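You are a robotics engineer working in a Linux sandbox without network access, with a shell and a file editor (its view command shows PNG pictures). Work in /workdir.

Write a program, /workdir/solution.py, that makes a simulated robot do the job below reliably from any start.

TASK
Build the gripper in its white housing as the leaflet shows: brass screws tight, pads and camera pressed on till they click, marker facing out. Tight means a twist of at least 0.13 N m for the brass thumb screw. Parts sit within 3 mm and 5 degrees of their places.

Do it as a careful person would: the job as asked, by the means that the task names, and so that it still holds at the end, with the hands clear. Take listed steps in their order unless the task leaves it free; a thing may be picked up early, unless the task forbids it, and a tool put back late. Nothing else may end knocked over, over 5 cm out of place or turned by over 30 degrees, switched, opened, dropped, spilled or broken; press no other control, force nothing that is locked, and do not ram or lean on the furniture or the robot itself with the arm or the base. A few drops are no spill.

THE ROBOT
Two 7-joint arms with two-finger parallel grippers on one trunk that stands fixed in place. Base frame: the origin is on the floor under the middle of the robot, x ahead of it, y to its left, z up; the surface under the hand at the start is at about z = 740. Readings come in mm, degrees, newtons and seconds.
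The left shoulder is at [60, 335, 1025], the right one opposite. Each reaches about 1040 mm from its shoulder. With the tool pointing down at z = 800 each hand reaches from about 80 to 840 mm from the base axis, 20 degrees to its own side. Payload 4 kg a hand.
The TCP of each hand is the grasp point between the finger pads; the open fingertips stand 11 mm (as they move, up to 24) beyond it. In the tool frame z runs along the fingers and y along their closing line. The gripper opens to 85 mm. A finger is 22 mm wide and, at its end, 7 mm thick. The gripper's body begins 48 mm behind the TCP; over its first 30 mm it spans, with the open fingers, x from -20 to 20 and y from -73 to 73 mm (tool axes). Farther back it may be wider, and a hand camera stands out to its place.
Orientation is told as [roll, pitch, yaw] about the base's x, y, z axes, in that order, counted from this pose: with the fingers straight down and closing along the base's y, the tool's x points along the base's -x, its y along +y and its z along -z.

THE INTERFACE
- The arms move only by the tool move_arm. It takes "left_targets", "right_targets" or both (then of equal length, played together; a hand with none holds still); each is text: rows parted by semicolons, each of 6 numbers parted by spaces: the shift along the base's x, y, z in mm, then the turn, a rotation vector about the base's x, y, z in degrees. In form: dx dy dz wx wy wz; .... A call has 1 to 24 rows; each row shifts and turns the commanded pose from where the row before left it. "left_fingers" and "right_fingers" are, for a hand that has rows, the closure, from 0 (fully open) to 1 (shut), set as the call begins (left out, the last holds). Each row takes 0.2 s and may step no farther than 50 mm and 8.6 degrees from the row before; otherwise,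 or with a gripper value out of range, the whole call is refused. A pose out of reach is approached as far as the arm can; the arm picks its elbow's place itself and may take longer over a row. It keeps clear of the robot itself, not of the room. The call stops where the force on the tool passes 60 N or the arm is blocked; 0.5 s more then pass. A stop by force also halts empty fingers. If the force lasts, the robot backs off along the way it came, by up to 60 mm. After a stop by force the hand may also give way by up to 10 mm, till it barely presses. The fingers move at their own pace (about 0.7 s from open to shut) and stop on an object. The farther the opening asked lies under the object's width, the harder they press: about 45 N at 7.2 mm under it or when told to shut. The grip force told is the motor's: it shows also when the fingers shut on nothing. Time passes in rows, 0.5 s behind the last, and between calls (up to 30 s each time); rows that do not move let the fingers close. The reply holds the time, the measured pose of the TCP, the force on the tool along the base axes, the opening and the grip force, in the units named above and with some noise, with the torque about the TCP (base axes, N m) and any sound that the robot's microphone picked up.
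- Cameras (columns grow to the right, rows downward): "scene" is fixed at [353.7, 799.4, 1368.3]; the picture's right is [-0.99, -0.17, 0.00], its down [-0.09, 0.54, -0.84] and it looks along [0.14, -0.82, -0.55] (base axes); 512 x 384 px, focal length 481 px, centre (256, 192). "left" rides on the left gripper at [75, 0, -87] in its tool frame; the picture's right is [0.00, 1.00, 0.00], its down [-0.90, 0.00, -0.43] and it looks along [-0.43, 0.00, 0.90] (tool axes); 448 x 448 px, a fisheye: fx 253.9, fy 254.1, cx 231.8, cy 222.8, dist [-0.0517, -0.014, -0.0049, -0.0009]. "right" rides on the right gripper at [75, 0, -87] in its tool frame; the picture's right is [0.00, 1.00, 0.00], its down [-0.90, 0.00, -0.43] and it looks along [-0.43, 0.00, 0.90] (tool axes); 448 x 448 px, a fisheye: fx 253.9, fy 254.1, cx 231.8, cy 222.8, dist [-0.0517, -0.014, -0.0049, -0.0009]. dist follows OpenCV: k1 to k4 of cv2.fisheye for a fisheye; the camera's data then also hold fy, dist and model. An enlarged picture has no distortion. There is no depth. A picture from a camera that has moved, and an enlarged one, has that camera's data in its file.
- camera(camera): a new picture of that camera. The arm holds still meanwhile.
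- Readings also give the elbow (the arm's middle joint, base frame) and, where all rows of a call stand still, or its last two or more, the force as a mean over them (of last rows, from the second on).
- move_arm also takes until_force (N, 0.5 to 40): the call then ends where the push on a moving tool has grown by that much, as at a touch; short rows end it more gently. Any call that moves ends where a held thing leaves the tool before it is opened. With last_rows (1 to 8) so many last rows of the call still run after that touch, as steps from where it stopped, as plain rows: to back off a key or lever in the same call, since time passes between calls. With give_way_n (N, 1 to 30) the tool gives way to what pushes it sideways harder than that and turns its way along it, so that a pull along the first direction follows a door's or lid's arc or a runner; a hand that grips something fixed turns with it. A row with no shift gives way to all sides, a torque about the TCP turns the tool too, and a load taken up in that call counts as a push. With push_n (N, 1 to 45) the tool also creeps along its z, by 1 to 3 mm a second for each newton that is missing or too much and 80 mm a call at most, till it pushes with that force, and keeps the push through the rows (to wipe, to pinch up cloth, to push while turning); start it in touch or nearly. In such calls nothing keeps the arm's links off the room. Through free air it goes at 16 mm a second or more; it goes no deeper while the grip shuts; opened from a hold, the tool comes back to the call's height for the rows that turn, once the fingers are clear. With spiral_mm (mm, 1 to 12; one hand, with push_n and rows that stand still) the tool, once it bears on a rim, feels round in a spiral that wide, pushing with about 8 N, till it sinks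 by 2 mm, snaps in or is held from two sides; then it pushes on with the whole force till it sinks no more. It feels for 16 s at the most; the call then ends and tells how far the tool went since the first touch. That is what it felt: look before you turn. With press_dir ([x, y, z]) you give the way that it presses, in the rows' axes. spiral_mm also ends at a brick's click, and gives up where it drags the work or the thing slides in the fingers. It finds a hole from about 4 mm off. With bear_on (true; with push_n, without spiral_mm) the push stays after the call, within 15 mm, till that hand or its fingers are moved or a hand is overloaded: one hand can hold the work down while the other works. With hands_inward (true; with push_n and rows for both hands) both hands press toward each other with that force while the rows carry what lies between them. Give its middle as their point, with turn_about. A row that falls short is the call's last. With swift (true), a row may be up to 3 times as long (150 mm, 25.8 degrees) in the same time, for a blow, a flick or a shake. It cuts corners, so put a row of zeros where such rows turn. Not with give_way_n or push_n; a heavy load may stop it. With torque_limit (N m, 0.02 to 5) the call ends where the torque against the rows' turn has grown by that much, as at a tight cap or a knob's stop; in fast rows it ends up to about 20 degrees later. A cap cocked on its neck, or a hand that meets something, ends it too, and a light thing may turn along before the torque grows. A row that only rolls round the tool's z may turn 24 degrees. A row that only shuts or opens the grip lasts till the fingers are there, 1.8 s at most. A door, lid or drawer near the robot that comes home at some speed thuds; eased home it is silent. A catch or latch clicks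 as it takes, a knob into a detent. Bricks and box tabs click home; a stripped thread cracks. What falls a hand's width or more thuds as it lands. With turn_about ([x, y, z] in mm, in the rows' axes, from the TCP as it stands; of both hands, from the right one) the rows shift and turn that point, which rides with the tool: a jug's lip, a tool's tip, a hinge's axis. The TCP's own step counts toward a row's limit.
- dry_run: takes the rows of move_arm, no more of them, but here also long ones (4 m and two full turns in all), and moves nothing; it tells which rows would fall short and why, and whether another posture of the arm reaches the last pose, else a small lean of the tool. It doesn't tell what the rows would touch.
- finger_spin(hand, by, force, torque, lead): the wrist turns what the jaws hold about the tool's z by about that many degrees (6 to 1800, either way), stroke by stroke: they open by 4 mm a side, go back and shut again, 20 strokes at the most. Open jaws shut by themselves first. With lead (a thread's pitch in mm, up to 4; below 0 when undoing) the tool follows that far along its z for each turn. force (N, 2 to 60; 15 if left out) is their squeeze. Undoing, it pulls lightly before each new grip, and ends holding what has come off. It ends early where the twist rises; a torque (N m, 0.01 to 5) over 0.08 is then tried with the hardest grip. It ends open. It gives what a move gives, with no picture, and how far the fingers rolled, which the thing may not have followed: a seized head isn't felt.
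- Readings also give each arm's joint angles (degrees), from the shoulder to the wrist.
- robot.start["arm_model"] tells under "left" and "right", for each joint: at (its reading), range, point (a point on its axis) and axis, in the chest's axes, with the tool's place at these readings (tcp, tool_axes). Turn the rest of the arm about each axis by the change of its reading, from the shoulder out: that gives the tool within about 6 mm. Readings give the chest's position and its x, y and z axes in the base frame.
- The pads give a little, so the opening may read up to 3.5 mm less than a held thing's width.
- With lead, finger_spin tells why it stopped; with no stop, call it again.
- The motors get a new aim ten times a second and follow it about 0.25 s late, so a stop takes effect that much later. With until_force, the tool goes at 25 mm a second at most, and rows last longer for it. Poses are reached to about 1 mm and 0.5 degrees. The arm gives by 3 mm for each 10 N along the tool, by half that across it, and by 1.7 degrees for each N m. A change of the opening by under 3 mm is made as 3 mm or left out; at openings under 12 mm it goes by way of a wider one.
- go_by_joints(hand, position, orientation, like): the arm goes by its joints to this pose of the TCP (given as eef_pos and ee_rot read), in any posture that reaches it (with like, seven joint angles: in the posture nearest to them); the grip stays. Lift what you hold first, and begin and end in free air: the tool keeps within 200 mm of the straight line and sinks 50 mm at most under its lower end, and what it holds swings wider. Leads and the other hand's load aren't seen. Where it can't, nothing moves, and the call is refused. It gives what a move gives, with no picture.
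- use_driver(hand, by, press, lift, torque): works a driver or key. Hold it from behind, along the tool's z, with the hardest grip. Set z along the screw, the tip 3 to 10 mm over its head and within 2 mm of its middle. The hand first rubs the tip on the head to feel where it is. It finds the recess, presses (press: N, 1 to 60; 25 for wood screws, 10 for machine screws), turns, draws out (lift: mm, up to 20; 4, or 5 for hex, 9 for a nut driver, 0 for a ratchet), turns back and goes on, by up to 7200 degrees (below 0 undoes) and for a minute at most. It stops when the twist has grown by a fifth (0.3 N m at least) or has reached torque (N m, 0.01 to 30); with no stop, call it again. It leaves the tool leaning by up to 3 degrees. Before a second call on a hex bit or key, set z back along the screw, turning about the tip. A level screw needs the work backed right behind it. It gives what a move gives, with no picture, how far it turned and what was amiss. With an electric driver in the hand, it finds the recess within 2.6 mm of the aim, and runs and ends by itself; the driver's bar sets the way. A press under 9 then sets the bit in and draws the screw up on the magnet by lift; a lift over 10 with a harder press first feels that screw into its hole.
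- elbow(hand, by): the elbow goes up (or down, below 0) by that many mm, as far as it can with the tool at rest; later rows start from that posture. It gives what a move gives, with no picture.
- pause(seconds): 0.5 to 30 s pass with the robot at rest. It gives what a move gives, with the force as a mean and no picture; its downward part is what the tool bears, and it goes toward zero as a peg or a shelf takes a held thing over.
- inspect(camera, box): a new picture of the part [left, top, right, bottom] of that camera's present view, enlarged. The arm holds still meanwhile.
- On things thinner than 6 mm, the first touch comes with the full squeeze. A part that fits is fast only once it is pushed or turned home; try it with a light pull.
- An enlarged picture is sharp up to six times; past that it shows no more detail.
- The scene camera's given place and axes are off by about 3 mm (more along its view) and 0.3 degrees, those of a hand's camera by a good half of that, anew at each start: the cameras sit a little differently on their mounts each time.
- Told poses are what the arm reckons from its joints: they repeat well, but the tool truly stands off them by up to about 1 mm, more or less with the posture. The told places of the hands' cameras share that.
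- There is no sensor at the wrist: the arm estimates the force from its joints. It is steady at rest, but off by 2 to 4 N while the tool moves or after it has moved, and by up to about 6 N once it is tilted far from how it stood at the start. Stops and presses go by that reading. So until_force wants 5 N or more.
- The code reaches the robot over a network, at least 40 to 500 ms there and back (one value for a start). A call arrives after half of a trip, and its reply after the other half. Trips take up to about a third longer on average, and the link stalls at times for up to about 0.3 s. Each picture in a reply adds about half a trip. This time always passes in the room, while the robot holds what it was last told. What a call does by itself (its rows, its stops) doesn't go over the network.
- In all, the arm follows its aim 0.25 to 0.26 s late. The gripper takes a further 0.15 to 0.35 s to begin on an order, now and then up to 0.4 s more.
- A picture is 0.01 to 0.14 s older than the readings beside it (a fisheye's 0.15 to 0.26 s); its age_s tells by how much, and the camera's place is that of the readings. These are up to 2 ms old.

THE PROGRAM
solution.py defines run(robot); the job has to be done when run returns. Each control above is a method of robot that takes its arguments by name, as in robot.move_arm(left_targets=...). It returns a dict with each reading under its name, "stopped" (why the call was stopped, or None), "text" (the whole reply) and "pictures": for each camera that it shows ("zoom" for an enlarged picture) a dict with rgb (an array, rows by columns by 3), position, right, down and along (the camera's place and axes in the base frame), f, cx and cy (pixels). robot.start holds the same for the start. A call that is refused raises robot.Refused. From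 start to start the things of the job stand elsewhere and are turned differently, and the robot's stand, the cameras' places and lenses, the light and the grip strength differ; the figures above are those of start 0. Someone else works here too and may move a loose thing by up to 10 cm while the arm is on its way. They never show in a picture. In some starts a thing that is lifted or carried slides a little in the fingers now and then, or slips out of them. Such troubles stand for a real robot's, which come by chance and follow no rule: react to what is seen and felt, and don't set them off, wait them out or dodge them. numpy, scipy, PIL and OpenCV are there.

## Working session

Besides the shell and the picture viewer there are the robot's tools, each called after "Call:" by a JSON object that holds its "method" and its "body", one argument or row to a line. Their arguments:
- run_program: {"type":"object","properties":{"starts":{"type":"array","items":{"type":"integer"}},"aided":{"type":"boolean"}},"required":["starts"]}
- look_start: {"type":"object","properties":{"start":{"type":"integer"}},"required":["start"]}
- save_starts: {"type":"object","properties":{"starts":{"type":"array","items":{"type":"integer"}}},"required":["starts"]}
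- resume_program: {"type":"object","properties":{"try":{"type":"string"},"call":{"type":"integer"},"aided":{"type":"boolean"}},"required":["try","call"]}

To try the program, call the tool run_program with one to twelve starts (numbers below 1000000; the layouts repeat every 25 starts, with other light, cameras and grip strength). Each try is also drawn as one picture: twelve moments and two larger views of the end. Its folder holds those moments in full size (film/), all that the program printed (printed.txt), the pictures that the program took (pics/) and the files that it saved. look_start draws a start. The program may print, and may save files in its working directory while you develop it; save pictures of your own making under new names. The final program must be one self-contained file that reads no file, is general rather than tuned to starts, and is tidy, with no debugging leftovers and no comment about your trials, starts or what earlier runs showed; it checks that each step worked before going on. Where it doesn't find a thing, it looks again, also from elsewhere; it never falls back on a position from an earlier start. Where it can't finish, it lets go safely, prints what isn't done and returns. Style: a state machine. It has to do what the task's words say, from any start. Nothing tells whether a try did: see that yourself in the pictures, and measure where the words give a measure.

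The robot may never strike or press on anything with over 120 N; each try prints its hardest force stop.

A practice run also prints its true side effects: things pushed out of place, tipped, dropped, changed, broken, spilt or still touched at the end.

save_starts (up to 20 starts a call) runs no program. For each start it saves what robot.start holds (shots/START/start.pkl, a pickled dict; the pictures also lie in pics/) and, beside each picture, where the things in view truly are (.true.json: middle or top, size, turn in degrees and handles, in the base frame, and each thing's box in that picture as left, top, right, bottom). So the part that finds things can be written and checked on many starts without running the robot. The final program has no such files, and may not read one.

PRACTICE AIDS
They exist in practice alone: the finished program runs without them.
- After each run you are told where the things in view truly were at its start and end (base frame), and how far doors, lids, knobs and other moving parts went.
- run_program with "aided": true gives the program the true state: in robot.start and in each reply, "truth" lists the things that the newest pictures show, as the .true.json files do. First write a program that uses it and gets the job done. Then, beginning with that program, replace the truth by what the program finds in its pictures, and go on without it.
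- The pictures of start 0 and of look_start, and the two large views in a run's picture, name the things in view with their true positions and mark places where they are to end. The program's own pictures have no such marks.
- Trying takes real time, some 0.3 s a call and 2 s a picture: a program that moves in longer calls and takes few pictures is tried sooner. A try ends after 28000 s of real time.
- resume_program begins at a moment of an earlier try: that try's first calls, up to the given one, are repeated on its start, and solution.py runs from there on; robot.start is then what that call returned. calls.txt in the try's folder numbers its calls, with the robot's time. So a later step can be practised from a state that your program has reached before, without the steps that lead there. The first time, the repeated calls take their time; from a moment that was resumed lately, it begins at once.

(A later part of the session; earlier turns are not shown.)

```bash
cd /workdir; cat src/a_geom.py src/b_shapes.py
```

```text
import contextlib
import functools
import itertools
import re
from dataclasses import dataclass, field

import cv2
import numpy as np
from scipy.optimize import least_squares
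from scipy.spatial.transform import Rotation

# ----------------------------------------------------------------------------------------------
# Poses are 4 x 4 matrices; lengths are in mm, angles in degrees.
# ----------------------------------------------------------------------------------------------

UP = np.array([0.0, 0.0, 1.0])


def pose(position=(0, 0, 0), rotation=None):
    T = np.eye(4)
    T[:3, 3] = position
    if rotation is not None:
        T[:3, :3] = rotation
    return T


def turn(x=0.0, y=0.0, z=0.0):
    """Rotation about the fixed x, y and z axes, in that order."""
    return Rotation.from_euler("xyz", [x, y, z], degrees=True).as_matrix()


def flat(x, y, z, yaw=0.0):
    return pose((x, y, z), turn(z=yaw))


def inv(T):
    return pose(-T[:3, :3].T @ T[:3, 3], T[:3, :3].T)


def apply(T, points):
    return np.asarray(points, float) @ T[:3, :3].T + T[:3, 3]


def nudged(T, step):
    """T shifted by step[:3] and turned about its own origin by the rotation vector step[3:]."""
    return pose(T[:3, 3] + step[:3], Rotation.from_rotvec(step[3:], degrees=True).as_matrix() @ T[:3, :3])


def step_between(A, B):
    """The step that nudges A onto B."""
    return np.r_[B[:3, 3] - A[:3, 3], Rotation.from_matrix(B[:3, :3] @ A[:3, :3].T).as_rotvec(degrees=True)]


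def raised(T, dz):
    return pose(T[:3, 3] + dz * UP, T[:3, :3])


def yaw_of(T):
    return np.degrees(np.arctan2(T[1, 0], T[0, 0]))


def tilt_of(T):
    return np.degrees(np.arccos(np.clip(T[2, 2], -1, 1)))


def unit(v):
    return v / np.maximum(np.linalg.norm(v, axis=-1, keepdims=True), 1e-9)


def angle_between(a, b):
    return np.degrees(np.arccos(np.clip((unit(a) * unit(b)).sum(axis=-1), -1, 1)))


def norm(v):
    return float(np.linalg.norm(v))


# ----------------------------------------------------------------------------------------------
# Shapes: what a thing looks like (edges, coloured spots) and the room that it takes (solids).
# ----------------------------------------------------------------------------------------------

MAT, LIGHT, DARK, ORANGE, BRASS = range(5)
SIDES = (-1, 1)


def box_solid(xs, ys, zs):
    """A convex solid is 14 rows (n, d), with n.p <= d inside."""
    low, high = np.sort([xs, ys, zs], axis=1).T
    planes = np.r_[np.c_[np.eye(3), high], np.c_[-np.eye(3), -low]]
    return planes[np.arange(14) % 6]


def box_skin(xs, ys, zs, step):
    """Points all over the faces of a box."""
    axes = [np.linspace(a, b, int(np.ceil(abs(b - a) / step)) + 1) for a, b in (xs, ys, zs)]
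    grid = np.stack(np.meshgrid(*axes, indexing="ij"), axis=-1)
    skin = np.ones(grid.shape[:3], bool)
    skin[1:-1, 1:-1, 1:-1] = False
    return grid[skin]


def placed(solids, T):
    normals = solids[..., :3] @ T[:3, :3].T
    return np.concatenate([normals, (solids[..., 3] + normals @ T[:3, 3])[..., None]], axis=-1)


def joined(solids):
    return np.concatenate([np.zeros((0, 14, 4)), *solids])


def hidden(points, eye, solids, shrink=0.15):
    """Which of the points one of the solids hides from the eye."""
    if len(points) and len(solids) > 6:
        middle = points.mean(axis=0)
        radii = np.linspace(np.linalg.norm(points - middle, axis=1).max(), 0, 24) + norm(eye - middle) / 40
        distances = (solids[..., :3] @ np.linspace(middle, eye, 24).T - solids[..., 3:]).max(axis=1)
        solids = solids[(distances < radii).any(axis=1)]
    if not len(points) or not len(solids):
        return np.zeros(len(points), bool)
    planes = solids.reshape(-1, 4)
    outside = points @ planes[:, :3].T - planes[:, 3] + shrink
    rate = (eye - points) @ planes[:, :3].T
    rate[np.abs(rate) < 1e-9] = 1e-9
    crossing = -outside / rate
    enter = np.where(rate < 0, crossing, 0).reshape(len(points), -1, 14).max(axis=2)
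    leave = np.where(rate > 0, crossing, 1).reshape(len(points), -1, 14).min(axis=2)
    return (np.maximum(enter, 0) < leave).any(axis=1)


def gap(points, solids):
    """The least distance from the points to the solids; near corners it comes out too small."""
    middle = points.mean(axis=0)
    radius = np.linalg.norm(points - middle, axis=1).max()
    least = 50.0
    for solid in solids[(solids[..., :3] @ middle - solids[..., 3]).max(axis=1) < radius + least]:
        least = min(least, (solid[:, :3] @ points.T - solid[:, 3:]).max(axis=0).min())
    return least


class Shape:
    def __init__(self, step):
        self.step = step
        self.points, self.directions = np.zeros((0, 3)), np.zeros((0, 3))
        self.standing = None        # the edge points after this many count only where the thing has fallen
        self.spots, self.colours, self.shine = np.zeros((0, 3)), np.zeros(0, int), np.zeros((0, 3))
        self.solids, self.skin = joined([]), np.zeros((0, 3))
        self.rods = []

    @property
    def middle(self):
        return (self.skin.min(axis=0) + self.skin.max(axis=0)) / 2

    @property
    def radius(self):
        return np.linalg.norm(self.skin - self.middle, axis=1).max()

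    def heights(self, T):
        return apply(T, self.skin)[:, 2]

    def line(self, a, b):
        a, b = np.array(a, float), np.array(b, float)
        count = max(3, int(norm(b - a) / self.step))
        self.points = np.r_[self.points, np.linspace(a, b, count + 2)[1:-1]]
        self.directions = np.r_[self.directions, np.tile(unit(b - a), (count, 1))]

    def rectangle(self, xs, ys, z, corner=0.0):
        (x0, x1), (y0, y1) = sorted(xs), sorted(ys)
        for y in ys:
            self.line((x0 + corner, y, z), (x1 - corner, y, z))
        for x in xs:
            self.line((x, y0 + corner, z), (x, y1 - corner, z))

    def uprights(self, xs, ys, zs):
        for x, y in itertools.product(xs, ys):
            self.line((x, y, zs[0]), (x, y, zs[1]))

    def circle(self, x, y, z, radius):
        angles = np.linspace(0, 2 * np.pi, max(10, int(2 * np.pi * radius / self.step)), endpoint=False)
        outward = np.c_[np.cos(angles), np.sin(angles), 0 * angles]
        self.points = np.r_[self.points, (x, y, z) + radius * outward]
        self.directions = np.r_[self.directions, np.cross(UP, outward)]

    def underside(self):
        self.standing = len(self.points)

    def paint(self, colour, xs, ys, zs, shine=(0, 0, 0)):
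        """Bright metal mirrors the mat, and shows its own colour only while its normal 'shine' points up."""
        spots = np.array(list(itertools.product(xs, ys, zs)), float)
        self.spots, self.shine = np.r_[self.spots, spots], np.r_[self.shine, np.tile(shine, (len(spots), 1))]
        self.colours = np.r_[self.colours, np.full(len(spots), colour)]

    def paint_ring(self, colour, radius, z):
        for angle in np.radians(np.arange(0, 360, 45)):
            self.paint(colour, [radius * np.cos(angle)], [radius * np.sin(angle)], [z])

    def box(self, xs, ys, zs):
        self.solids = np.r_[self.solids, [box_solid(xs, ys, zs)]]
        self.skin = np.r_[self.skin, box_skin(xs, ys, zs, 5.0)]

    def rod(self, radius, zs, outline=True):
        """A cylinder round the z axis."""
        angles = np.radians(np.arange(0, 360, 30))
        outward = np.c_[np.cos(angles), np.sin(angles), 0 * angles]
        planes = np.r_[np.c_[outward, np.full(12, 0.966 * radius)], [[0, 0, 1, zs[1]], [0, 0, -1, -zs[0]]]]
        self.solids = np.r_[self.solids, [planes]]
        self.skin = np.r_[self.skin, radius * outward + zs[0] * UP, radius * outward + zs[1] * UP]
        if outline:
            self.rods.append((radius, zs))

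    def coloured(self, T):
        return ~self.shine.any(axis=1) | (self.shine @ T[2, :3] > 0.7)

    def edges(self, T, eye):
        """Edge points and their directions, with the outlines that the rods show to this eye."""
        count = self.standing if tilt_of(T) < 45 else None
        points, directions = [self.points[:count]], [self.directions[:count]]
        across = unit(np.cross(UP, apply(inv(T), eye)))
        for (radius, zs), side in itertools.product(self.rods, SIDES):
            heights = np.arange(zs[0] + 1, zs[1] - 0.9, self.step)
            points.append(side * radius * across + heights[:, None] * UP)
            directions.append(np.tile(UP, (len(heights), 1)))
        return np.concatenate(points), np.concatenate(directions)


def span(half):
    return -half, half


TABLE = -78.5
FLOOR = -10.5
POST_Y = 36.0
POST_TOP = FLOOR + 66
SCREW_Y = 72.0
TRAY_X = 44.0
SLOT_X = -36.0


def housing_shape():
    """The origin is the middle of its top face; the marker's slot is on -x, the camera's tray on +x."""
    s = Shape(3.0)
    s.rectangle(span(29), span(82), 0, corner=5)
    s.rectangle(span(25), span(46), 0)
    s.rectangle(span(14.55), span(14.55), FLOOR)
    s.line((-43, -26.5, -24), (-43, 26.5, -24))
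    s.box(span(29), span(82), (-50, -43))
    s.box(span(45), span(46), (TABLE, -68))
    s.box((-43, -29), span(26.5), (-42, -24))
    s.box((29, 58.5), span(24.4), (-20, -8))
    for k in SIDES:
        s.circle(0, k * SCREW_Y, 0, 2.4)
        s.line((-43, k * 26.5, -24), (-30, k * 26.5, -24))
        s.line((31, k * 24.4, -8), (58, k * 24.4, -8))
        s.box(span(29), (k * 14.55, k * 82), (-50, FLOOR))
        s.box((k * 14.55, k * 29), span(82), (-50, FLOOR))
        s.box(span(29), (k * 46, k * 82), (-50, 0))
        s.box((k * 25, k * 29), span(82), (-50, 0))
        s.box(span(10), (k * 16.5, k * 21.5), (FLOOR - 1, -1))
    s.paint(LIGHT, (-22, 0, 22), (-77, -62, -52, 52, 62, 77), [0])
    s.paint(DARK, (38, 50), (-15, 0, 15), [-8])
    s.paint(DARK, [-40], (-15, 0, 15), [-24])
    return s


def motor_shape():
    s = Shape(2.0)
    s.rectangle(span(13.7), span(13.7), 31.8, corner=1)
    s.rectangle(span(14), span(14), 26.8, corner=1)
    s.rectangle(span(14), span(14), 2, corner=1)
    s.uprights(span(14), span(14), (4, 26))
    s.circle(0, 0, 49, 3.5)
    for x, y in itertools.product(span(10.5), span(10.5)):
        s.circle(x, y, 32, 1.6)
    s.underside()
    s.rectangle(span(12), span(12), 0, corner=1)
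    s.box(span(14), span(14), (0, 26.8))
    s.box(span(13.7), span(13.7), (0, 31.8))
    s.rod(4, (31, 48.5), outline=False)
    s.paint(LIGHT, (-11, -6, 6, 11), (-5.5, 5.5), [32], UP)
    s.paint(LIGHT, (-5.5, 5.5), (-11, 11), [32], UP)
    s.paint(LIGHT, [-14], (-9, -3, 3, 9), [29.3], (-1, 0, 0))
    s.paint(DARK, span(14), (-7, 7), [15])
    s.paint(DARK, (-7, 7), span(14), [15])
    s.paint(DARK, span(6), span(6), [0])
    return s


def pinion_shape():
    s = Shape(1.5)
    s.circle(0, 0, 21, 7.55)
    s.circle(0, 0, 21, 4.24)
    for angle, k in itertools.product(range(0, 360, 30), SIDES):
        s.line(turn(z=angle) @ (10, k * 0.55, 10), turn(z=angle) @ (13.5, k * 0.27, 10))
    s.underside()
    s.circle(0, 0, 0, 4.24)
    s.circle(0, 0, 10, 8.2)
    for angle in range(0, 360, 30):
        s.line(turn(z=angle) @ (14, 0, 0), turn(z=angle) @ (14, 0, 10))
        s.line(turn(z=angle) @ (10, 0, 0), turn(z=angle) @ (13.5, 0, 0))
    s.rod(8, (0, 20.5), outline=False)
    s.rod(14, (0, 9.9), outline=False)
    s.paint_ring(BRASS, 6, 21)
    s.paint_ring(BRASS, 9.5, 10)
    s.paint_ring(BRASS, 7, 0)
    s.paint(DARK, span(1), span(1), [21])
    return s


def jaw_shape():
    """The origin is under the post; the rack runs from there along -y, on the -x side."""
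    s = Shape(2.0)
    s.line((-24.6, -58, 10), (-24.6, 4, 10))
    s.line((-24.6, -58, 10), (-14.7, -58, 10))
    s.line((-24.6, 4, 10), (-8, 4, 10))
    s.line((-14.7, -4, 10), (-8, -4, 10))
    s.uprights(span(8), span(3.95), (12, 62))
    s.rectangle(span(6.8), span(2.8), 66)
    for tooth in -51.8 + 2 * np.pi * np.arange(8):
        s.line((-14.7, tooth + 1, 10), (-14.7, tooth + 4, 10))
        for k in SIDES:
            s.line((-14.7, tooth + k * 0.65, 10), (-10.3, tooth + k * 0.35, 10))
    s.underside()
    sole = ((-14.7, -58), (-24.6, -58), (-24.6, 4), (8, 4), (8, -4), (-14.7, -4))
    for a, b in zip(sole, sole[1:]):
        s.line((*a, 0), (*b, 0))
        s.line((*a, 0), (*a, 10))
    s.line((-14.7, -58, 0), (-14.7, -53, 0))
    s.box((-24.6, -14.7), (-58, 4), (0, 10))
    s.box((-15, 8), span(4), (0, 10))
    s.box(span(8), span(3.95), (0, 64.5))
    s.paint(LIGHT, (-22, -17.5), np.linspace(-54, 0, 7), [10], UP)
    s.paint(LIGHT, (-3, 3), [0], [66], UP)
    s.paint(LIGHT, span(5), [-4], np.linspace(4, 60, 6), (0, -1, 0))
    s.paint(LIGHT, (-22, -17.5), [-58], (3, 7), (0, -1, 0))
    s.paint(LIGHT, [-24.6], np.linspace(-54, 0, 6), [5], (-1, 0, 0))
    for k in SIDES:
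        s.paint(LIGHT, [k * 8], [0], np.linspace(15, 60, 6), (k, 0, 0))
    return s


def cover_shape():
    s = Shape(3.0)
    s.rectangle(span(29), span(82), 5, corner=5)
    s.circle(0, 0, 5, 8.5)
    for k in SIDES:
        s.circle(0, k * SCREW_Y, 5, 2.75)
        s.circle(-k * 18, k * 56, 5, 2.1)
        s.rectangle(span(8.75), (k * 21.6, k * 46.4), 5)
        s.box((k * 8.75, k * 29), span(82), (0, 5))
        s.box(span(29), (k * 46.4, k * 82), (0, 5))
    s.paint(DARK, (-23, -14, 14, 23), (-75, -45, -15, 15, 45, 75), [5])
    return s


def screw_shape():
    s = Shape(1.2)
    s.circle(0, 0, 25.6, 8.55)
    s.circle(0, 0, 16, 8.9)
    s.circle(0, 0, 10, 5)
    s.rod(8.9, (16, 25.3))
    s.rod(5, (10, 16))
    s.rod(2.4, (1, 10))
    s.rod(1.3, (0, 1), outline=False)
    s.paint_ring(BRASS, 8.9, 21)
    s.paint_ring(BRASS, 2.4, 5)
    s.paint_ring(BRASS, 6.5, 26)
    s.paint(BRASS, span(1.5), span(1.5), [26])
    return s


def pad_shape():
    s = Shape(1.5)
    s.rectangle(span(11.25), span(7.25), 22, corner=1)
    s.rectangle(span(11.25), span(7.25), 0.3, corner=1)
    s.uprights(span(11.25), span(7.25), (1, 19))
    s.underside()
    s.rectangle(span(8.3), span(4.3), 0)
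    s.box(span(11.25), span(7.25), (0, 22))
    s.paint(ORANGE, (-8, 0, 8), (-4, 0, 4), [22])
    s.paint(ORANGE, span(11.25), span(3), (5, 15))
    s.paint(ORANGE, span(6), span(7.25), (5, 15))
    return s


def camera_shape():
    s = Shape(2.0)
    s.rectangle(span(11), span(21), 25, corner=1)
    s.rectangle(span(11), span(21), 0.5, corner=1)
    s.uprights(span(11), span(21), (3, 23))
    for k in SIDES:
        s.circle(0, k * 11, 26, 3.92)
        s.circle(0, k * 11, 25.8, 5.8)
        s.paint(LIGHT, span(3.45), k * 11 + np.array(span(3.45)), [26])
    s.box(span(11), span(21), (0, 25))
    s.paint(DARK, span(8), (-18, -6, 6, 18), [25])
    s.paint(DARK, [0], [0], [25])
    s.paint(DARK, span(11), span(12), [12])
    return s


MARKER_MIDDLE, MARKER_HALF = 37.15, 17.56


def marker_shape():
    """The printed face looks along -x."""
    s = Shape(2.0)
    s.rectangle(span(4), span(23), 60)
    s.rectangle(span(4), span(23), 0)
    s.uprights(span(4), span(23), (1, 59))
    for k in SIDES:
        edge = MARKER_MIDDLE + k * MARKER_HALF
        s.line((-4.15, -MARKER_HALF, edge), (-4.15, MARKER_HALF, edge))
        s.line((-4.15, k * MARKER_HALF, MARKER_MIDDLE - MARKER_HALF), (-4.15, k * MARKER_HALF, MARKER_MIDDLE + MARKER_HALF))
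    s.box(span(4), span(23), (0, 60))
    s.paint(LIGHT, span(1.5), np.linspace(-20, 20, 6), [60])
    s.paint(DARK, [-4.15], span(15), MARKER_MIDDLE + np.array([-15, 0, 15]))
    s.paint(LIGHT, [4], span(15), MARKER_MIDDLE + np.array([-15, 0, 15]))
    return s


def marker_holder_shape():
    """The origin is that of the marker plate that stands in it."""
    s = Shape(3.0)
    s.box(span(16), span(30), (-4, 0))
    s.box(span(7.5), span(26.5), (-4, 10))
    return s


LEAFLET_HALF, LEAFLET_LEAN = 210.0, 30.0


def leaflet_shape():
    """The origin is the middle of its lower edge; z runs up the sheet, and the print looks along -x."""
    s = Shape(8.0)
    s.box((0, 150), span(LEAFLET_HALF), (0, 310))
    return s


def tip_reach(opening):
    """How far the fingertips stand beyond the TCP."""
    return float(np.interp(opening, (0, 17, 34, 47, 60, 73, 85), (23.8, 24.0, 22.8, 21.2, 18.7, 15.0, 10.6)))


def finger_boxes(opening):
    """The fingers' ends in the tool frame."""
    tip, inner = tip_reach(opening), opening / 2
    return [box for k in SIDES for box in ((span(11), (k * inner, k * (inner + 7.3)), (tip - 38, tip)),
                                           (span(7.5), (k * (inner + 7), k * (inner + 13.5)), (tip - 42, tip - 4)))]


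def finger_solids(opening):
    """What of the hand may stand in its own camera's way."""
    tip, inner = tip_reach(opening), opening / 2
    links = [box for k in SIDES for box in ((span(19.5), (k * (inner + 1), k * (inner + 14)), (-50, tip - 39)),
                                            (span(14), (k * (inner + 7), k * (inner + 32)), (-50, tip - 43)))]
    return np.array([box_solid(*box) for box in finger_boxes(opening) + links + [(span(20), span(74), (-92, -48))]])


@functools.lru_cache(maxsize=None)
def gripper_skin(opening):
    """Points all over the hand: fingers, their links, the body, the camera and the wrist."""
    tip, inner = tip_reach(opening), opening / 2
    swing = np.radians(39 - 46 * opening / 85)
    knuckle, elbow = (inner + 7.5, tip - 44.5), (inner + 25.5, tip - 51)
    crank = (30.6 + 31.7 * np.cos(swing), -84 + 31.7 * np.sin(swing))
    ring = 6.5 * np.array([(np.cos(a), np.sin(a)) for a in np.radians(np.arange(0, 360, 45))])
    points = [box_skin(*box, 7.0) for box in finger_boxes(opening)]
    for a, b, half in (((13.2, -78), knuckle, 19.5), (knuckle, elbow, 14), (elbow, crank, 14), (crank, (30.6, -84), 14)):
        outline = (np.linspace(a, b, 2 + int(norm(np.subtract(a, b)) / 9))[:, None] + ring).reshape(-1, 2)
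        points += [np.c_[np.full(len(outline), x), outline * (k, 1)] for x in (-half, 0, half) for k in SIDES]
    body = [(span(20), span(40), (-80, -62)), (span(42), span(42), (-300, -78)), ((-56, -25), span(18), (-120, -82)),
            ((55, 98), span(16), (-120, -78)), ((40, 98), span(46), (-168, -128))]
    return np.concatenate(points + [box_skin(*box, 14.0) for box in body])
```

```bash
cd /workdir; cat src/c_vision.py src/d_hand.py
```

```text
# ----------------------------------------------------------------------------------------------
# Vision: a shape is first searched for by its edges and colours, then fitted to the edges.
# ----------------------------------------------------------------------------------------------

EDGE_BINS = 8
NOTHING = joined([])


def ramp(value, low, high):
    return np.clip((value - low) / (high - low), 0, 1)


def tints(image):
    """Redness, blueness and brightness, all logarithmic."""
    logs = np.log(image + 6.0)
    return logs[..., 0] - logs[..., 1], logs[..., 2] - logs[..., 1], logs.mean(axis=-1)


class View:
    """An enlarged picture from a hand's camera."""

    def __init__(self, picture, tool, mount, opening, mat_tint):
        self.rgb = np.asarray(picture["rgb"])
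        self.f, self.centre = picture["f"], np.array([picture["cx"], picture["cy"]])
        self.size = np.array(self.rgb.shape[1::-1])
        self.smooth = cv2.GaussianBlur(self.rgb.astype(np.float32), (0, 0), 1.0)
        self.tool, self.camera = tool, tool @ mount
        self.fingers = placed(finger_solids(opening), tool)
        self.mat_tint = mat_tint or self.measure_mat()
        self.feature_maps = {}

    @property
    def eye(self):
        return self.camera[:3, 3]

    def measure_mat(self):
        """The redness and blueness of the green mat, which is the least red of the large areas in sight."""
        red, blue, _ = tints(self.smooth[::4, ::4])
        green = np.abs(red - np.percentile(red, 12)) < 0.04
        return np.median(red[green]), np.median(blue[green])

    def project(self, points):
        local = apply(inv(self.camera), points)
        return self.centre + self.f * local[..., :2] / np.maximum(local[..., 2:], 1.0)

    def at_height(self, pixels, z):
        rays = np.c_[(np.atleast_2d(pixels) - self.centre) / self.f, np.ones(len(np.atleast_2d(pixels)))]
        rays = rays @ self.camera[:3, :3].T
        return self.eye + rays * ((z - self.eye[2]) / rays[:, 2])[:, None]

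    def mm_per_pixel(self, point):
        return apply(inv(self.camera), point)[2] / self.f

    def shows(self, points, solids=NOTHING, border=4):
        pixels = self.project(points)
        inside = ((pixels > border) & (pixels < self.size - 1 - border)).all(axis=1)
        return inside & ~hidden(points, self.eye, solids) & ~hidden(points, self.eye, self.fingers, shrink=-0.5)

    def edges(self, shape, T, others):
        """The shape's edge points in sight, and the edges' normals in the picture."""
        points, directions = shape.edges(T, self.eye)
        world = apply(T, points)
        along = self.project(world + 0.1 * directions @ T[:3, :3].T) - self.project(world)
        broadside = np.linalg.norm(along, axis=1) * self.mm_per_pixel(T[:3, 3]) > 0.02
        seen = broadside & self.shows(world, joined([placed(shape.solids, T), others]))
        return points[seen], unit(along[seen]) @ np.array([[0, 1], [-1, 0]])

    def colours(self):
        """How far each pixel has each colour, judged against the mat."""
        red, blue, bright = tints(cv2.GaussianBlur(self.smooth, (0, 0), 0.7))
        red, blue = red - self.mat_tint[0], blue - self.mat_tint[1]
        glare = ramp(self.smooth[..., 1], 215, 240) * ramp(self.smooth[..., 2], 150, 200)
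        mat = ramp(np.hypot(red, 0.6 * blue), 0.17, 0.09) * (1 - glare)
        bright = bright - (np.percentile(bright[mat > 0.5], 60) if (mat > 0.5).mean() > 0.03 else np.log(100.0))
        grey = ramp(blue, -0.45, -0.25)
        light = np.maximum(glare, grey * ramp(red, 0.12, 0.2) * ramp(bright, -0.2, 0.1))
        dark = np.maximum(ramp(bright, -0.6, -1.0), grey * ramp(red, 0.14, 0.24) * ramp(bright, 0.25, -0.05))
        warm = ramp(blue, -0.25, -0.5)
        orange = warm * ramp(red, 0.58, 0.72)
        brass = warm * ramp(red, 0.76, 0.62)
        return np.array([mat, light, dark, orange, brass], np.float32)

    def features(self, shrink):
        """At a coarser scale: the colours, then the edge strength in each direction."""
        if shrink not in self.feature_maps:
            size = tuple(np.round(self.size / shrink).astype(int))
            image = cv2.resize(np.sqrt(self.rgb.astype(np.float32)), size, interpolation=cv2.INTER_AREA)
            image = cv2.GaussianBlur(image, (0, 0), 0.7)
            across, down = (cv2.Sobel(image, cv2.CV_32F, *order) / 8 for order in ((1, 0), (0, 1)))
            angles = np.arange(EDGE_BINS) * np.pi / EDGE_BINS
            slopes = np.array([np.linalg.norm(across * np.cos(a) + down * np.sin(a), axis=2) for a in angles])
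            strength = np.maximum(slopes - np.roll(slopes, EDGE_BINS // 2, axis=0), 0)
            maps = [cv2.resize(colour, size, interpolation=cv2.INTER_AREA) for colour in self.colours]
            maps += [cv2.GaussianBlur(s / (s + 0.2), (0, 0), 0.8) * 1.4 for s in strength]
            self.feature_maps[shrink] = np.array(maps, np.float32)
        return self.feature_maps[shrink]


def grid(*ranges):
    """All shifts within (half width, step) along x, y and z."""
    axes = [np.arange(-round(half / step), round(half / step) + 1) * step for half, step in ranges]
    return np.array(list(itertools.product(*axes)), np.float32)


def table_grid(half, step=1.0):
    return grid((half, step), (half, step), (0, 1))


def scan(view, shape, starts, shifts, others=NOTHING, grain=0.7):
    """The best of the poses 'starts', each under every shift, and its score (about 0 to 1)."""
    shrink = max(1.0, round(2 * grain / view.mm_per_pixel(starts[0][:3, 3])) / 2)
    maps = view.features(shrink)
    rows, columns = maps.shape[1:]
    scale = np.array([columns, rows]) / view.size
    moves = (shifts @ view.camera[:3, :3]).astype(np.float32)
    best = 0.0, starts[0]
    for T in starts:
        points, normals = view.edges(shape, T, others)
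        spots = shape.coloured(T) & view.shows(apply(T, shape.spots), joined([placed(shape.solids, T), others]))
        if len(points) < 12:
            continue
        chosen = np.linspace(0, len(points) - 1, min(len(points), 70)).astype(int)
        bins = np.round(np.arctan2(normals[chosen, 1], normals[chosen, 0]) / np.pi * EDGE_BINS).astype(int)
        channel = np.r_[len(view.colours) + bins % EDGE_BINS, shape.colours[spots]]
        weight = np.r_[np.full(len(chosen), 0.6 / max(len(chosen), 30)), np.full(spots.sum(), 0.4 / max(spots.sum(), 4))]
        local = apply(inv(view.camera) @ T, np.r_[points[chosen], shape.spots[spots]]).astype(np.float32)
        depth = np.float32(view.f) / (local[:, 2] + moves[:, 2:])
        u, v = (np.clip(((local[:, i] + moves[:, i:i + 1]) * depth + np.float32(view.centre[i] + 0.5))
                        * np.float32(scale[i]), 0, limit - 1).astype(np.int32) for i, limit in enumerate((columns, rows)))
        scores = maps.ravel()[(channel * rows + v) * columns + u] @ weight.astype(np.float32)
        k = scores.argmax()
        if scores[k] > best[0]:
            best = float(scores[k]), pose(T[:3, 3] + shifts[k], T[:3, :3])
    return best


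def nearest_edges(view, pixels, normals, reach):
    """Along each normal, the offset of the best edge within reach, and whether there is one."""
    steps = np.arange(-reach - 1, reach + 1.01, 0.5)
    tangents = normals[:, ::-1] * (1, -1)
    samples = (pixels[:, None, None] + steps[:, None, None] * normals[:, None, None]
               + np.array([-1.5, 0, 1.5])[:, None] * tangents[:, None, None]).reshape(len(pixels), -1, 2)
    profile = cv2.remap(view.smooth, samples.astype(np.float32), None, cv2.INTER_LINEAR, borderMode=cv2.BORDER_REPLICATE)
    profile = profile.reshape(len(pixels), len(steps), 3, 3).mean(axis=2)
    slope = np.linalg.norm(profile[:, 2:] - profile[:, :-2], axis=2)
    before, here, after = slope[:, :-2], slope[:, 1:-1], slope[:, 2:]
    merit = here * ((here >= before) & (here > after)) * np.exp(-0.5 * (steps[2:-2] / reach) ** 2)
    rows, k = np.arange(len(pixels)), merit.argmax(axis=1)
    a, b, c = before[rows, k], here[rows, k], after[rows, k]
    return steps[2:-2][k] + 0.25 * (a - c) / np.minimum(a - 2 * b + c, -1e-6), merit[rows, k] > 2.5


class EdgeMatch:
    """A shape's edge points in one view, each with the nearest edge of the picture; stages run from 0 to 1."""

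    def __init__(self, view, shape, T, others, reach, stage):
        scale = view.mm_per_pixel(T[:3, 3])
        self.view, self.finest = view, max(2.0, 0.25 / scale)
        self.reach = self.finest * max(reach / scale / self.finest, 1) ** (1 - stage)
        self.points, self.normals = view.edges(shape, T, others)
        self.usable = len(self.points) >= 8
        if self.usable:
            pixels = view.project(apply(T, self.points))
            offsets, self.found = nearest_edges(view, pixels, self.normals, self.reach)
            self.targets = pixels + offsets[:, None] * self.normals
            self.noise = max(0.25, 0.04 / scale) * np.sqrt(max(len(self.points), 20) / 20)

    def misses(self, T):
        return ((self.targets - self.view.project(apply(T, self.points))) * self.normals).sum(axis=1)

    def hits(self, T):
        return self.found & (np.abs(self.misses(T)) < 0.4 * self.finest)

    def equations(self, T):
        """Weighted rows (how a step moves the point, how far it has to move)."""
        view, normals, miss = self.view, self.normals, self.misses(T)
        world = apply(T, self.points)
        local = apply(inv(view.camera), world)
        pull = np.c_[normals, -(normals * local[:, :2]).sum(axis=1) / local[:, 2]] * view.f / local[:, 2:]
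        pull = pull @ view.camera[:3, :3].T
        weight = self.found / np.sqrt(1 + (3.5 * miss / self.reach) ** 2) / self.noise
        return np.c_[pull, np.radians(np.cross(world - T[:3, 3], pull)), miss] * weight[:, None]


@dataclass
class Fit:
    pose: np.ndarray
    support: float      # the share of the edge points in sight that lie on an edge of the picture
    count: int          # how many are in sight


def fit(views, shape, start, prior, sigma, others=NOTHING, axes=np.eye(3), reach=1.5):
    """Lays the shape's edges on those of the pictures; sigma says how far, along axes, the pose may be from prior."""
    T = start
    stiffness = np.kron(np.eye(2), axes.T) / np.array(sigma, float)[:, None]
    for stage in np.linspace(0, 1, 5):
        matches = [match for view in views if (match := EdgeMatch(view, shape, T, others, reach, stage)).usable]
        if not matches:
            return Fit(start, 0.0, 0)
        for _ in range(4):
            rows = np.concatenate([match.equations(T) for match in matches]
                                  + [np.c_[stiffness, stiffness @ step_between(T, prior)]])
            T = nudged(T, np.linalg.lstsq(rows[:, :6], rows[:, 6], rcond=None)[0])
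    hits = np.concatenate([match.hits(T) for match in matches])
    return Fit(T, float(hits.mean()), len(hits))


def outline_match(view, shape, T, others):
    """How much the patch of mat that the shape would hide and the patch that is hidden have in common."""
    middle = view.at_height(view.project(apply(T, shape.middle)), TABLE)[0]
    points = middle + table_grid(1.5 * shape.radius, shape.radius / 20)
    points = points[view.shows(points, others)]
    solids = placed(shape.solids, T)
    points = points[hidden(points, view.eye, solids, shrink=-7)]
    u, v = np.round(view.project(points)).astype(int).T
    covered, expected = view.colours[MAT][v, u] < 0.5, hidden(points, view.eye, solids, shrink=0)
    return (np.sum(covered & expected) + 5) / (np.sum(covered | expected) + 10)


def blobs(view, colour, z, spacing, limit=40):
    """Places at height z where a patch of this colour stands out from what is round it."""
    scale = view.mm_per_pixel(view.at_height(view.size / 2, z)[0])
    shrink = max(1.0, 1.5 / scale)
    small = cv2.resize(view.colours[colour], None, fx=1 / shrink, fy=1 / shrink, interpolation=cv2.INTER_AREA)
    unit_px = 1 / (scale * shrink)
    response = (cv2.GaussianBlur(small, (0, 0), 0.22 * spacing * unit_px)
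                - cv2.GaussianBlur(small, (0, 0), 2.2 * spacing * unit_px))
    found = []
    while len(found) < limit and response.max() > 0.2:
        v, u = np.unravel_index(response.argmax(), response.shape)
        found.append(view.at_height((np.array([u, v]) + 0.5) * shrink, z)[0])
        cv2.circle(response, (int(u), int(v)), int(spacing * unit_px), 0, -1)
    return found


class MatMap:
    """Where round the housing some view has shown bare mat."""
    HALF, STEP = 460, 2

    def __init__(self):
        self.seen = np.zeros((2 * self.HALF // self.STEP + 1,) * 2, np.float32)

    def add(self, view):
        pixels = np.round(view.project(table_grid(self.HALF, self.STEP) + TABLE * UP)).astype(int)
        inside = ((pixels >= 0) & (pixels < view.size)).all(axis=1)
        u, v = pixels[inside].T
        self.seen.flat[inside] = np.maximum(self.seen.flat[inside], view.colours[MAT][v, u])

    def bare(self, points):
        cell = np.clip(np.round((points + self.HALF) / self.STEP).astype(int), 0, len(self.seen) - 1)
        return self.seen[cell[..., 0], cell[..., 1]]
# ----------------------------------------------------------------------------------------------
# One arm with its gripper and its camera.
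# ----------------------------------------------------------------------------------------------

DOWN = np.diag([-1.0, 1.0, -1.0])
UPPER_ARM, FOREARM, WRIST_LENGTH = 420.8, 314.4, 309.5
LONGEST_REACH, SHORTEST_REACH = 728.0, 270.0
LEAST_BEND, MOST_BEND = 13.0, 112.0
ELBOW_UP = (-23, 6, 0, 97, 0, 76, 114)
FULL_OPENING = 85.0
STILL = np.zeros(6)


class Trouble(Exception):
    """A step did not go as planned."""


def tool_rotation(yaw, lean=(0.0, 0.0)):
    """Fingers down, turned by yaw, then leaned by a level rotation vector."""
    return Rotation.from_rotvec([*lean, 0], degrees=True).as_matrix() @ turn(z=yaw) @ DOWN


def tool_yaw(T):
    return np.degrees(np.arctan2(-T[..., 1, 0] - T[..., 0, 1], T[..., 1, 1] - T[..., 0, 0]))


def tool_lean(T):
    return unit(np.array([T[1, 2], -T[0, 2]])) * (180 - tilt_of(T))


def bearing(v):
    return np.degrees(np.arctan2(v[..., 1], v[..., 0]))


def shift(x=0.0, y=0.0, z=0.0):
    return np.array([x, y, z, 0, 0, 0], float)


def as_text(rows):
    return "; ".join(" ".join(f"{value:.3f}" for value in row) for row in rows)


class Hand:
    """Its poses are in the base frame at first, and in the housing's frame once that has been measured."""

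    def __init__(self, robot, side):
        self.robot, self.side = robot, side
        self.sign = 1 if side == "left" else -1
        self.shoulder = np.add((60, self.sign * 335, 0), robot.start["chest position"])
        self.home = pose((380, self.sign * 470, 1060), tool_rotation(self.sign * 90))
        self.lens = robot.start["pictures"][side]
        self.frame = np.eye(4)
        self.twisted = True         # the arm may be out of its usual posture
        self.note(robot.start)
        self.aim = self.tool.copy()
        self.told_mount = inv(self.tool) @ self.told_camera(self.lens)
        self.mount = self.told_mount.copy()
        self.mat_tint = None
        self.rested = True
        self.snapped = False

    def adopt(self, frame):
        self.frame = frame
        self.tool, self.aim, self.home = (inv(frame) @ T for T in (self.tool, self.aim, self.home))
        self.shoulder = apply(inv(frame), self.shoulder)

    def told_camera(self, picture):
        axes = np.c_[picture["right"], picture["down"], picture["along"]]
        return inv(self.frame) @ pose(picture["position"], Rotation.from_matrix(axes).as_matrix())

    def note(self, reply):
        self.tool = inv(self.frame) @ pose(reply[self.side + "_eef_pos"], turn(*reply[self.side + "_ee_rot"]) @ DOWN)
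        self.force = np.array(reply[self.side + "_force"])
        self.twisted |= reply[self.side + "_joint angles"][5] < 0
        self.opening = reply[self.side + "_opening"]
        self.squeeze = reply[self.side + "_finger_force"]

    def call(self, control, **arguments):
        reply = getattr(self.robot, control)(**arguments)
        if self.side + "_eef_pos" in reply:
            self.note(reply)
        self.snapped |= bool(re.search("heard:.*(snap|click)", reply["text"]))
        return reply

    def rest(self, seconds=0.5):
        """Lets the arm come to rest; when it is free, that also shows where it was last told to be."""
        self.call("pause", seconds=seconds)
        if not self.rested and norm(self.force) < 5:
            error = step_between(self.aim, self.tool)
            self.aim = nudged(self.aim, error * (0.8 if norm(error[:3]) > 1.5 else 0.3))
        self.rested = True

    # Reach

    def arm_span(self, T):
        """From the shoulder to the wrist; T may be a stack of poses, here and in the next two."""
        return T[..., :3, 3] - WRIST_LENGTH * T[..., :3, 2] - self.shoulder

    def winding(self, T):
        """How far round its range, 0 to 360, the wrist stands; at 180 the camera is away from the shoulder."""
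        return self.sign * (tool_yaw(T) - bearing(self.arm_span(T))) % 360

    def wrist(self, T):
        """With the elbow up: how far the wrist is bent, the level axis of that bend, and how far the hand is twisted."""
        length = np.linalg.norm(self.arm_span(T), axis=-1, keepdims=True)
        ahead = unit(self.arm_span(T))
        across = unit(np.cross(UP, ahead))
        droop = np.arccos(np.clip((length ** 2 + FOREARM ** 2 - UPPER_ARM ** 2) / (2 * length * FOREARM), -1, 1))
        forearm = ahead * np.cos(droop) + np.cross(across, ahead) * np.sin(droop)
        hinge = np.cross(forearm, T[..., :3, 2])
        bend = np.degrees(np.arctan2((hinge * across).sum(axis=-1), (forearm * T[..., :3, 2]).sum(axis=-1)))
        return bend, across, angle_between(-hinge, T[..., :3, 1])

    def strain(self, T):
        """How awkward the pose is for the arm; infinite if it is out of reach."""
        length = np.linalg.norm(self.arm_span(T), axis=-1)
        bend, _, twist = self.wrist(T)
        possible = (length > SHORTEST_REACH) & (length < LONGEST_REACH) & (bend > LEAST_BEND) & (bend < MOST_BEND)
        return np.where(possible & (twist < 150), np.maximum(length - 690, 0) / 25 + (twist / 120) ** 2
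                        + np.maximum(np.abs(bend - 63) - 37, 0) / 5, np.inf)

    def within_reach(self, T):
        """T, leaned and shifted toward the shoulder or away from it where the arm needs that."""
        for _ in range(4):
            bend, across, _ = self.wrist(T)
            excess = bend - np.clip(bend, LEAST_BEND, MOST_BEND)
            T = nudged(T, np.r_[0, 0, 0, -0.6 * excess * across])
            span_now = self.arm_span(T)
            limits = np.sqrt(np.maximum(np.square([SHORTEST_REACH, LONGEST_REACH]) - span_now[2] ** 2, 0))
            T = nudged(T, shift(*(unit(span_now[:2]) * np.clip(norm(span_now[:2]), *limits) - span_now[:2])))
            if not excess:
                break
        return T

    # Motion

    def play(self, rows, opening=None, **options):
        """One call of move_arm; keeps track of the commanded pose."""
        if opening is not None:
            options[self.side + "_fingers"] = float(np.clip(1 - opening / FULL_OPENING, 0, 1))
        in_base = (np.reshape(rows, (-1, 3)) @ self.frame[:3, :3].T).reshape(-1, 6)
        reply = self.call("move_arm", **{self.side + "_targets": as_text(in_base)}, **options)
        self.rested = False
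        for row in rows:
            self.aim = nudged(self.aim, row)
        if reply["stopped"] or "push_n" in options or "out of reach" in reply["text"]:
            self.aim = self.tool.copy()
        return reply

    def between(self, A, B, step):
        """Poses from A to B, no more than step mm or 8 degrees apart, with the wrist inside its range."""
        a, b = (np.r_[T[:3, 3], bearing(self.arm_span(T)) + self.sign * self.winding(T), tool_lean(T)] for T in (A, B))
        count = int(max(1, np.ceil(norm((b - a)[:3]) / step), np.ceil((abs(b[3] - a[3]) + norm((b - a)[4:])) / 8)))
        poses = [pose(p[:3], tool_rotation(p[3], p[4:])) for p in np.linspace(a, b, count + 1)[1:]]
        return [self.within_reach(T) for T in poses[:-1]] + [B]

    def play_poses(self, poses, opening=None, **options):
        """Returns the reply to the last call, which is the first that stops or falls short."""
        rows = [step_between(A, B) for A, B in zip([self.aim] + poses, poses)]
        for first in range(0, len(rows), 24):
            reply = self.play(rows[first:first + 24], opening, **options)
            if reply["stopped"] or "out of reach" in reply["text"]:
                break
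        return reply

    def follow(self, poses, opening=None, **options):
        """Moves through the poses, and makes up for it once if the hand ends beside the last."""
        for _ in range(2):
            trail = [self.aim] + poses
            reply = self.play_poses(poses, opening, **options)
            if reply["stopped"]:
                raise Trouble(f"the {self.side} hand stopped: {reply['stopped']}")
            if "out of reach" in reply["text"]:
                self.twisted = True
                k = np.argmin([norm(step_between(self.tool, T)) for T in trail])
                self.play_poses(self.between(self.aim, trail[k], 10.0) + trail[:k][::-1])
                raise Trouble(f"the {self.side} hand can't reach its goal")
            error = step_between(self.tool, poses[-1])
            if norm(error[:3]) < 3 and norm(error[3:]) < 2:
                return
            D('made up', error)
            self.rest()
            self.aim = self.tool.copy()
            poses = self.between(self.aim, poses[-1], 10.0)
        raise Trouble(f"the {self.side} hand is held off its goal")

    def go(self, goal, step=30.0, opening=None, **options):
        self.follow(self.between(self.aim, goal, step), opening, **options)

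    def rise(self, distance):
        self.go(self.within_reach(raised(self.aim, distance)), 8.0)

    def go_home_by_joints(self):
        """Takes up the elbow-up posture that all other moves count on; only for use high over the table."""
        self.call("go_by_joints", hand=self.side, position=(self.frame @ self.home)[:3, 3].tolist(),
                  orientation=[0, 0, self.sign * 90], like=list(ELBOW_UP))
        self.aim, self.twisted = self.home.copy(), False

    def lower(self, distance, force=6.0):
        """Straight down until a touch; the hand then bears no more than lightly."""
        count = int(np.clip(np.ceil(distance / 2), 1, 24))
        self.play([shift(z=-distance / count)] * count, until_force=force)
        if (lag := self.tool[2, 3] - self.aim[2, 3]) > 1:
            self.play([shift(z=lag - 0.5)])

    def push(self, force, **options):
        """Presses straight down, from a touch."""
        self.play([STILL] * 4, push_n=force, press_dir=[0, 0, -1], **options)

    def ease_off(self):
        """Rises until the tool follows; after a push the commanded pose lies well below the true one."""
        start = self.tool[2, 3]
        for _ in range(12):
            self.play([shift(z=2)] * (4 if self.force[2] > 12 else 2))
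            if self.tool[2, 3] > start + 1.5:
                break
        self.rest()
        self.aim = self.tool.copy()

    def set_opening(self, opening):
        self.play([STILL], opening)
        for _ in range(4):
            before = self.opening
            self.rest()
            if abs(self.opening - before) < 0.3:
                break

    # Pictures

    def fisheye_pixels(self, points):
        x, y, z = apply(inv(self.tool @ self.mount), points).T
        angle = np.arctan2(np.hypot(x, y), z)
        radius = angle * (1 + sum(k * angle ** (2 * i + 2) for i, k in enumerate(self.lens["dist"])))
        radius = radius / np.maximum(np.hypot(x, y), 1e-9)
        return np.c_[self.lens["cx"] + self.lens["f"] * x * radius, self.lens["cy"] + self.lens["fy"] * y * radius]

    def look(self, points, margin):
        """An enlarged picture that holds these points, with a margin in mm."""
        if not self.rested:
            self.rest()
        points = np.atleast_2d(points)
        pixels = self.fisheye_pixels(points)
        pad = margin * self.lens["f"] / norm(points.mean(axis=0) - (self.tool @ self.mount)[:3, 3])
        middle = (pixels.min(axis=0) + pixels.max(axis=0)) / 2
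        half = max(np.ptp(pixels, axis=0).max() / 2 + pad, 30)
        size = np.array(self.lens["rgb"].shape[1::-1])
        middle = np.clip(middle, 70, size - 70)
        box = np.r_[np.maximum(middle - half, 30), np.minimum(middle + half, size - 30)]
        picture = self.call("inspect", camera=self.side, box=[int(b) for b in box])["pictures"]["zoom"]
        tool = pose(self.tool[:3, 3], self.told_camera(picture)[:3, :3] @ self.told_mount[:3, :3].T)
        view = View(picture, tool, self.mount, self.opening, self.mat_tint)
        self.mat_tint = view.mat_tint
        return view

    def vantage(self, point, distance, winding=180.0, lean=13.0, slant=0.0):
        """A tool pose that shows the point clear of the fingers.

        It leans away from the shoulder, as nearly by 'lean' as the arm allows; 'slant' makes the camera look flatter.
        """
        outward, poses = bearing(point - self.shoulder), []
        for more in sorted(range(-36, 45, 3), key=abs):
            rotation = tool_rotation(outward + self.sign * winding, turn(z=outward)[:2, 1] * -(lean + more)) @ turn(y=-slant)
            sight = rotation @ self.mount[:3, :3] @ unit(np.array([0, -0.22, 1]))
            poses.append(pose(point - distance * sight - rotation @ self.mount[:3, 3], rotation))
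        return self.within_reach(poses[np.isfinite(self.strain(np.array(poses))).argmax()])
```

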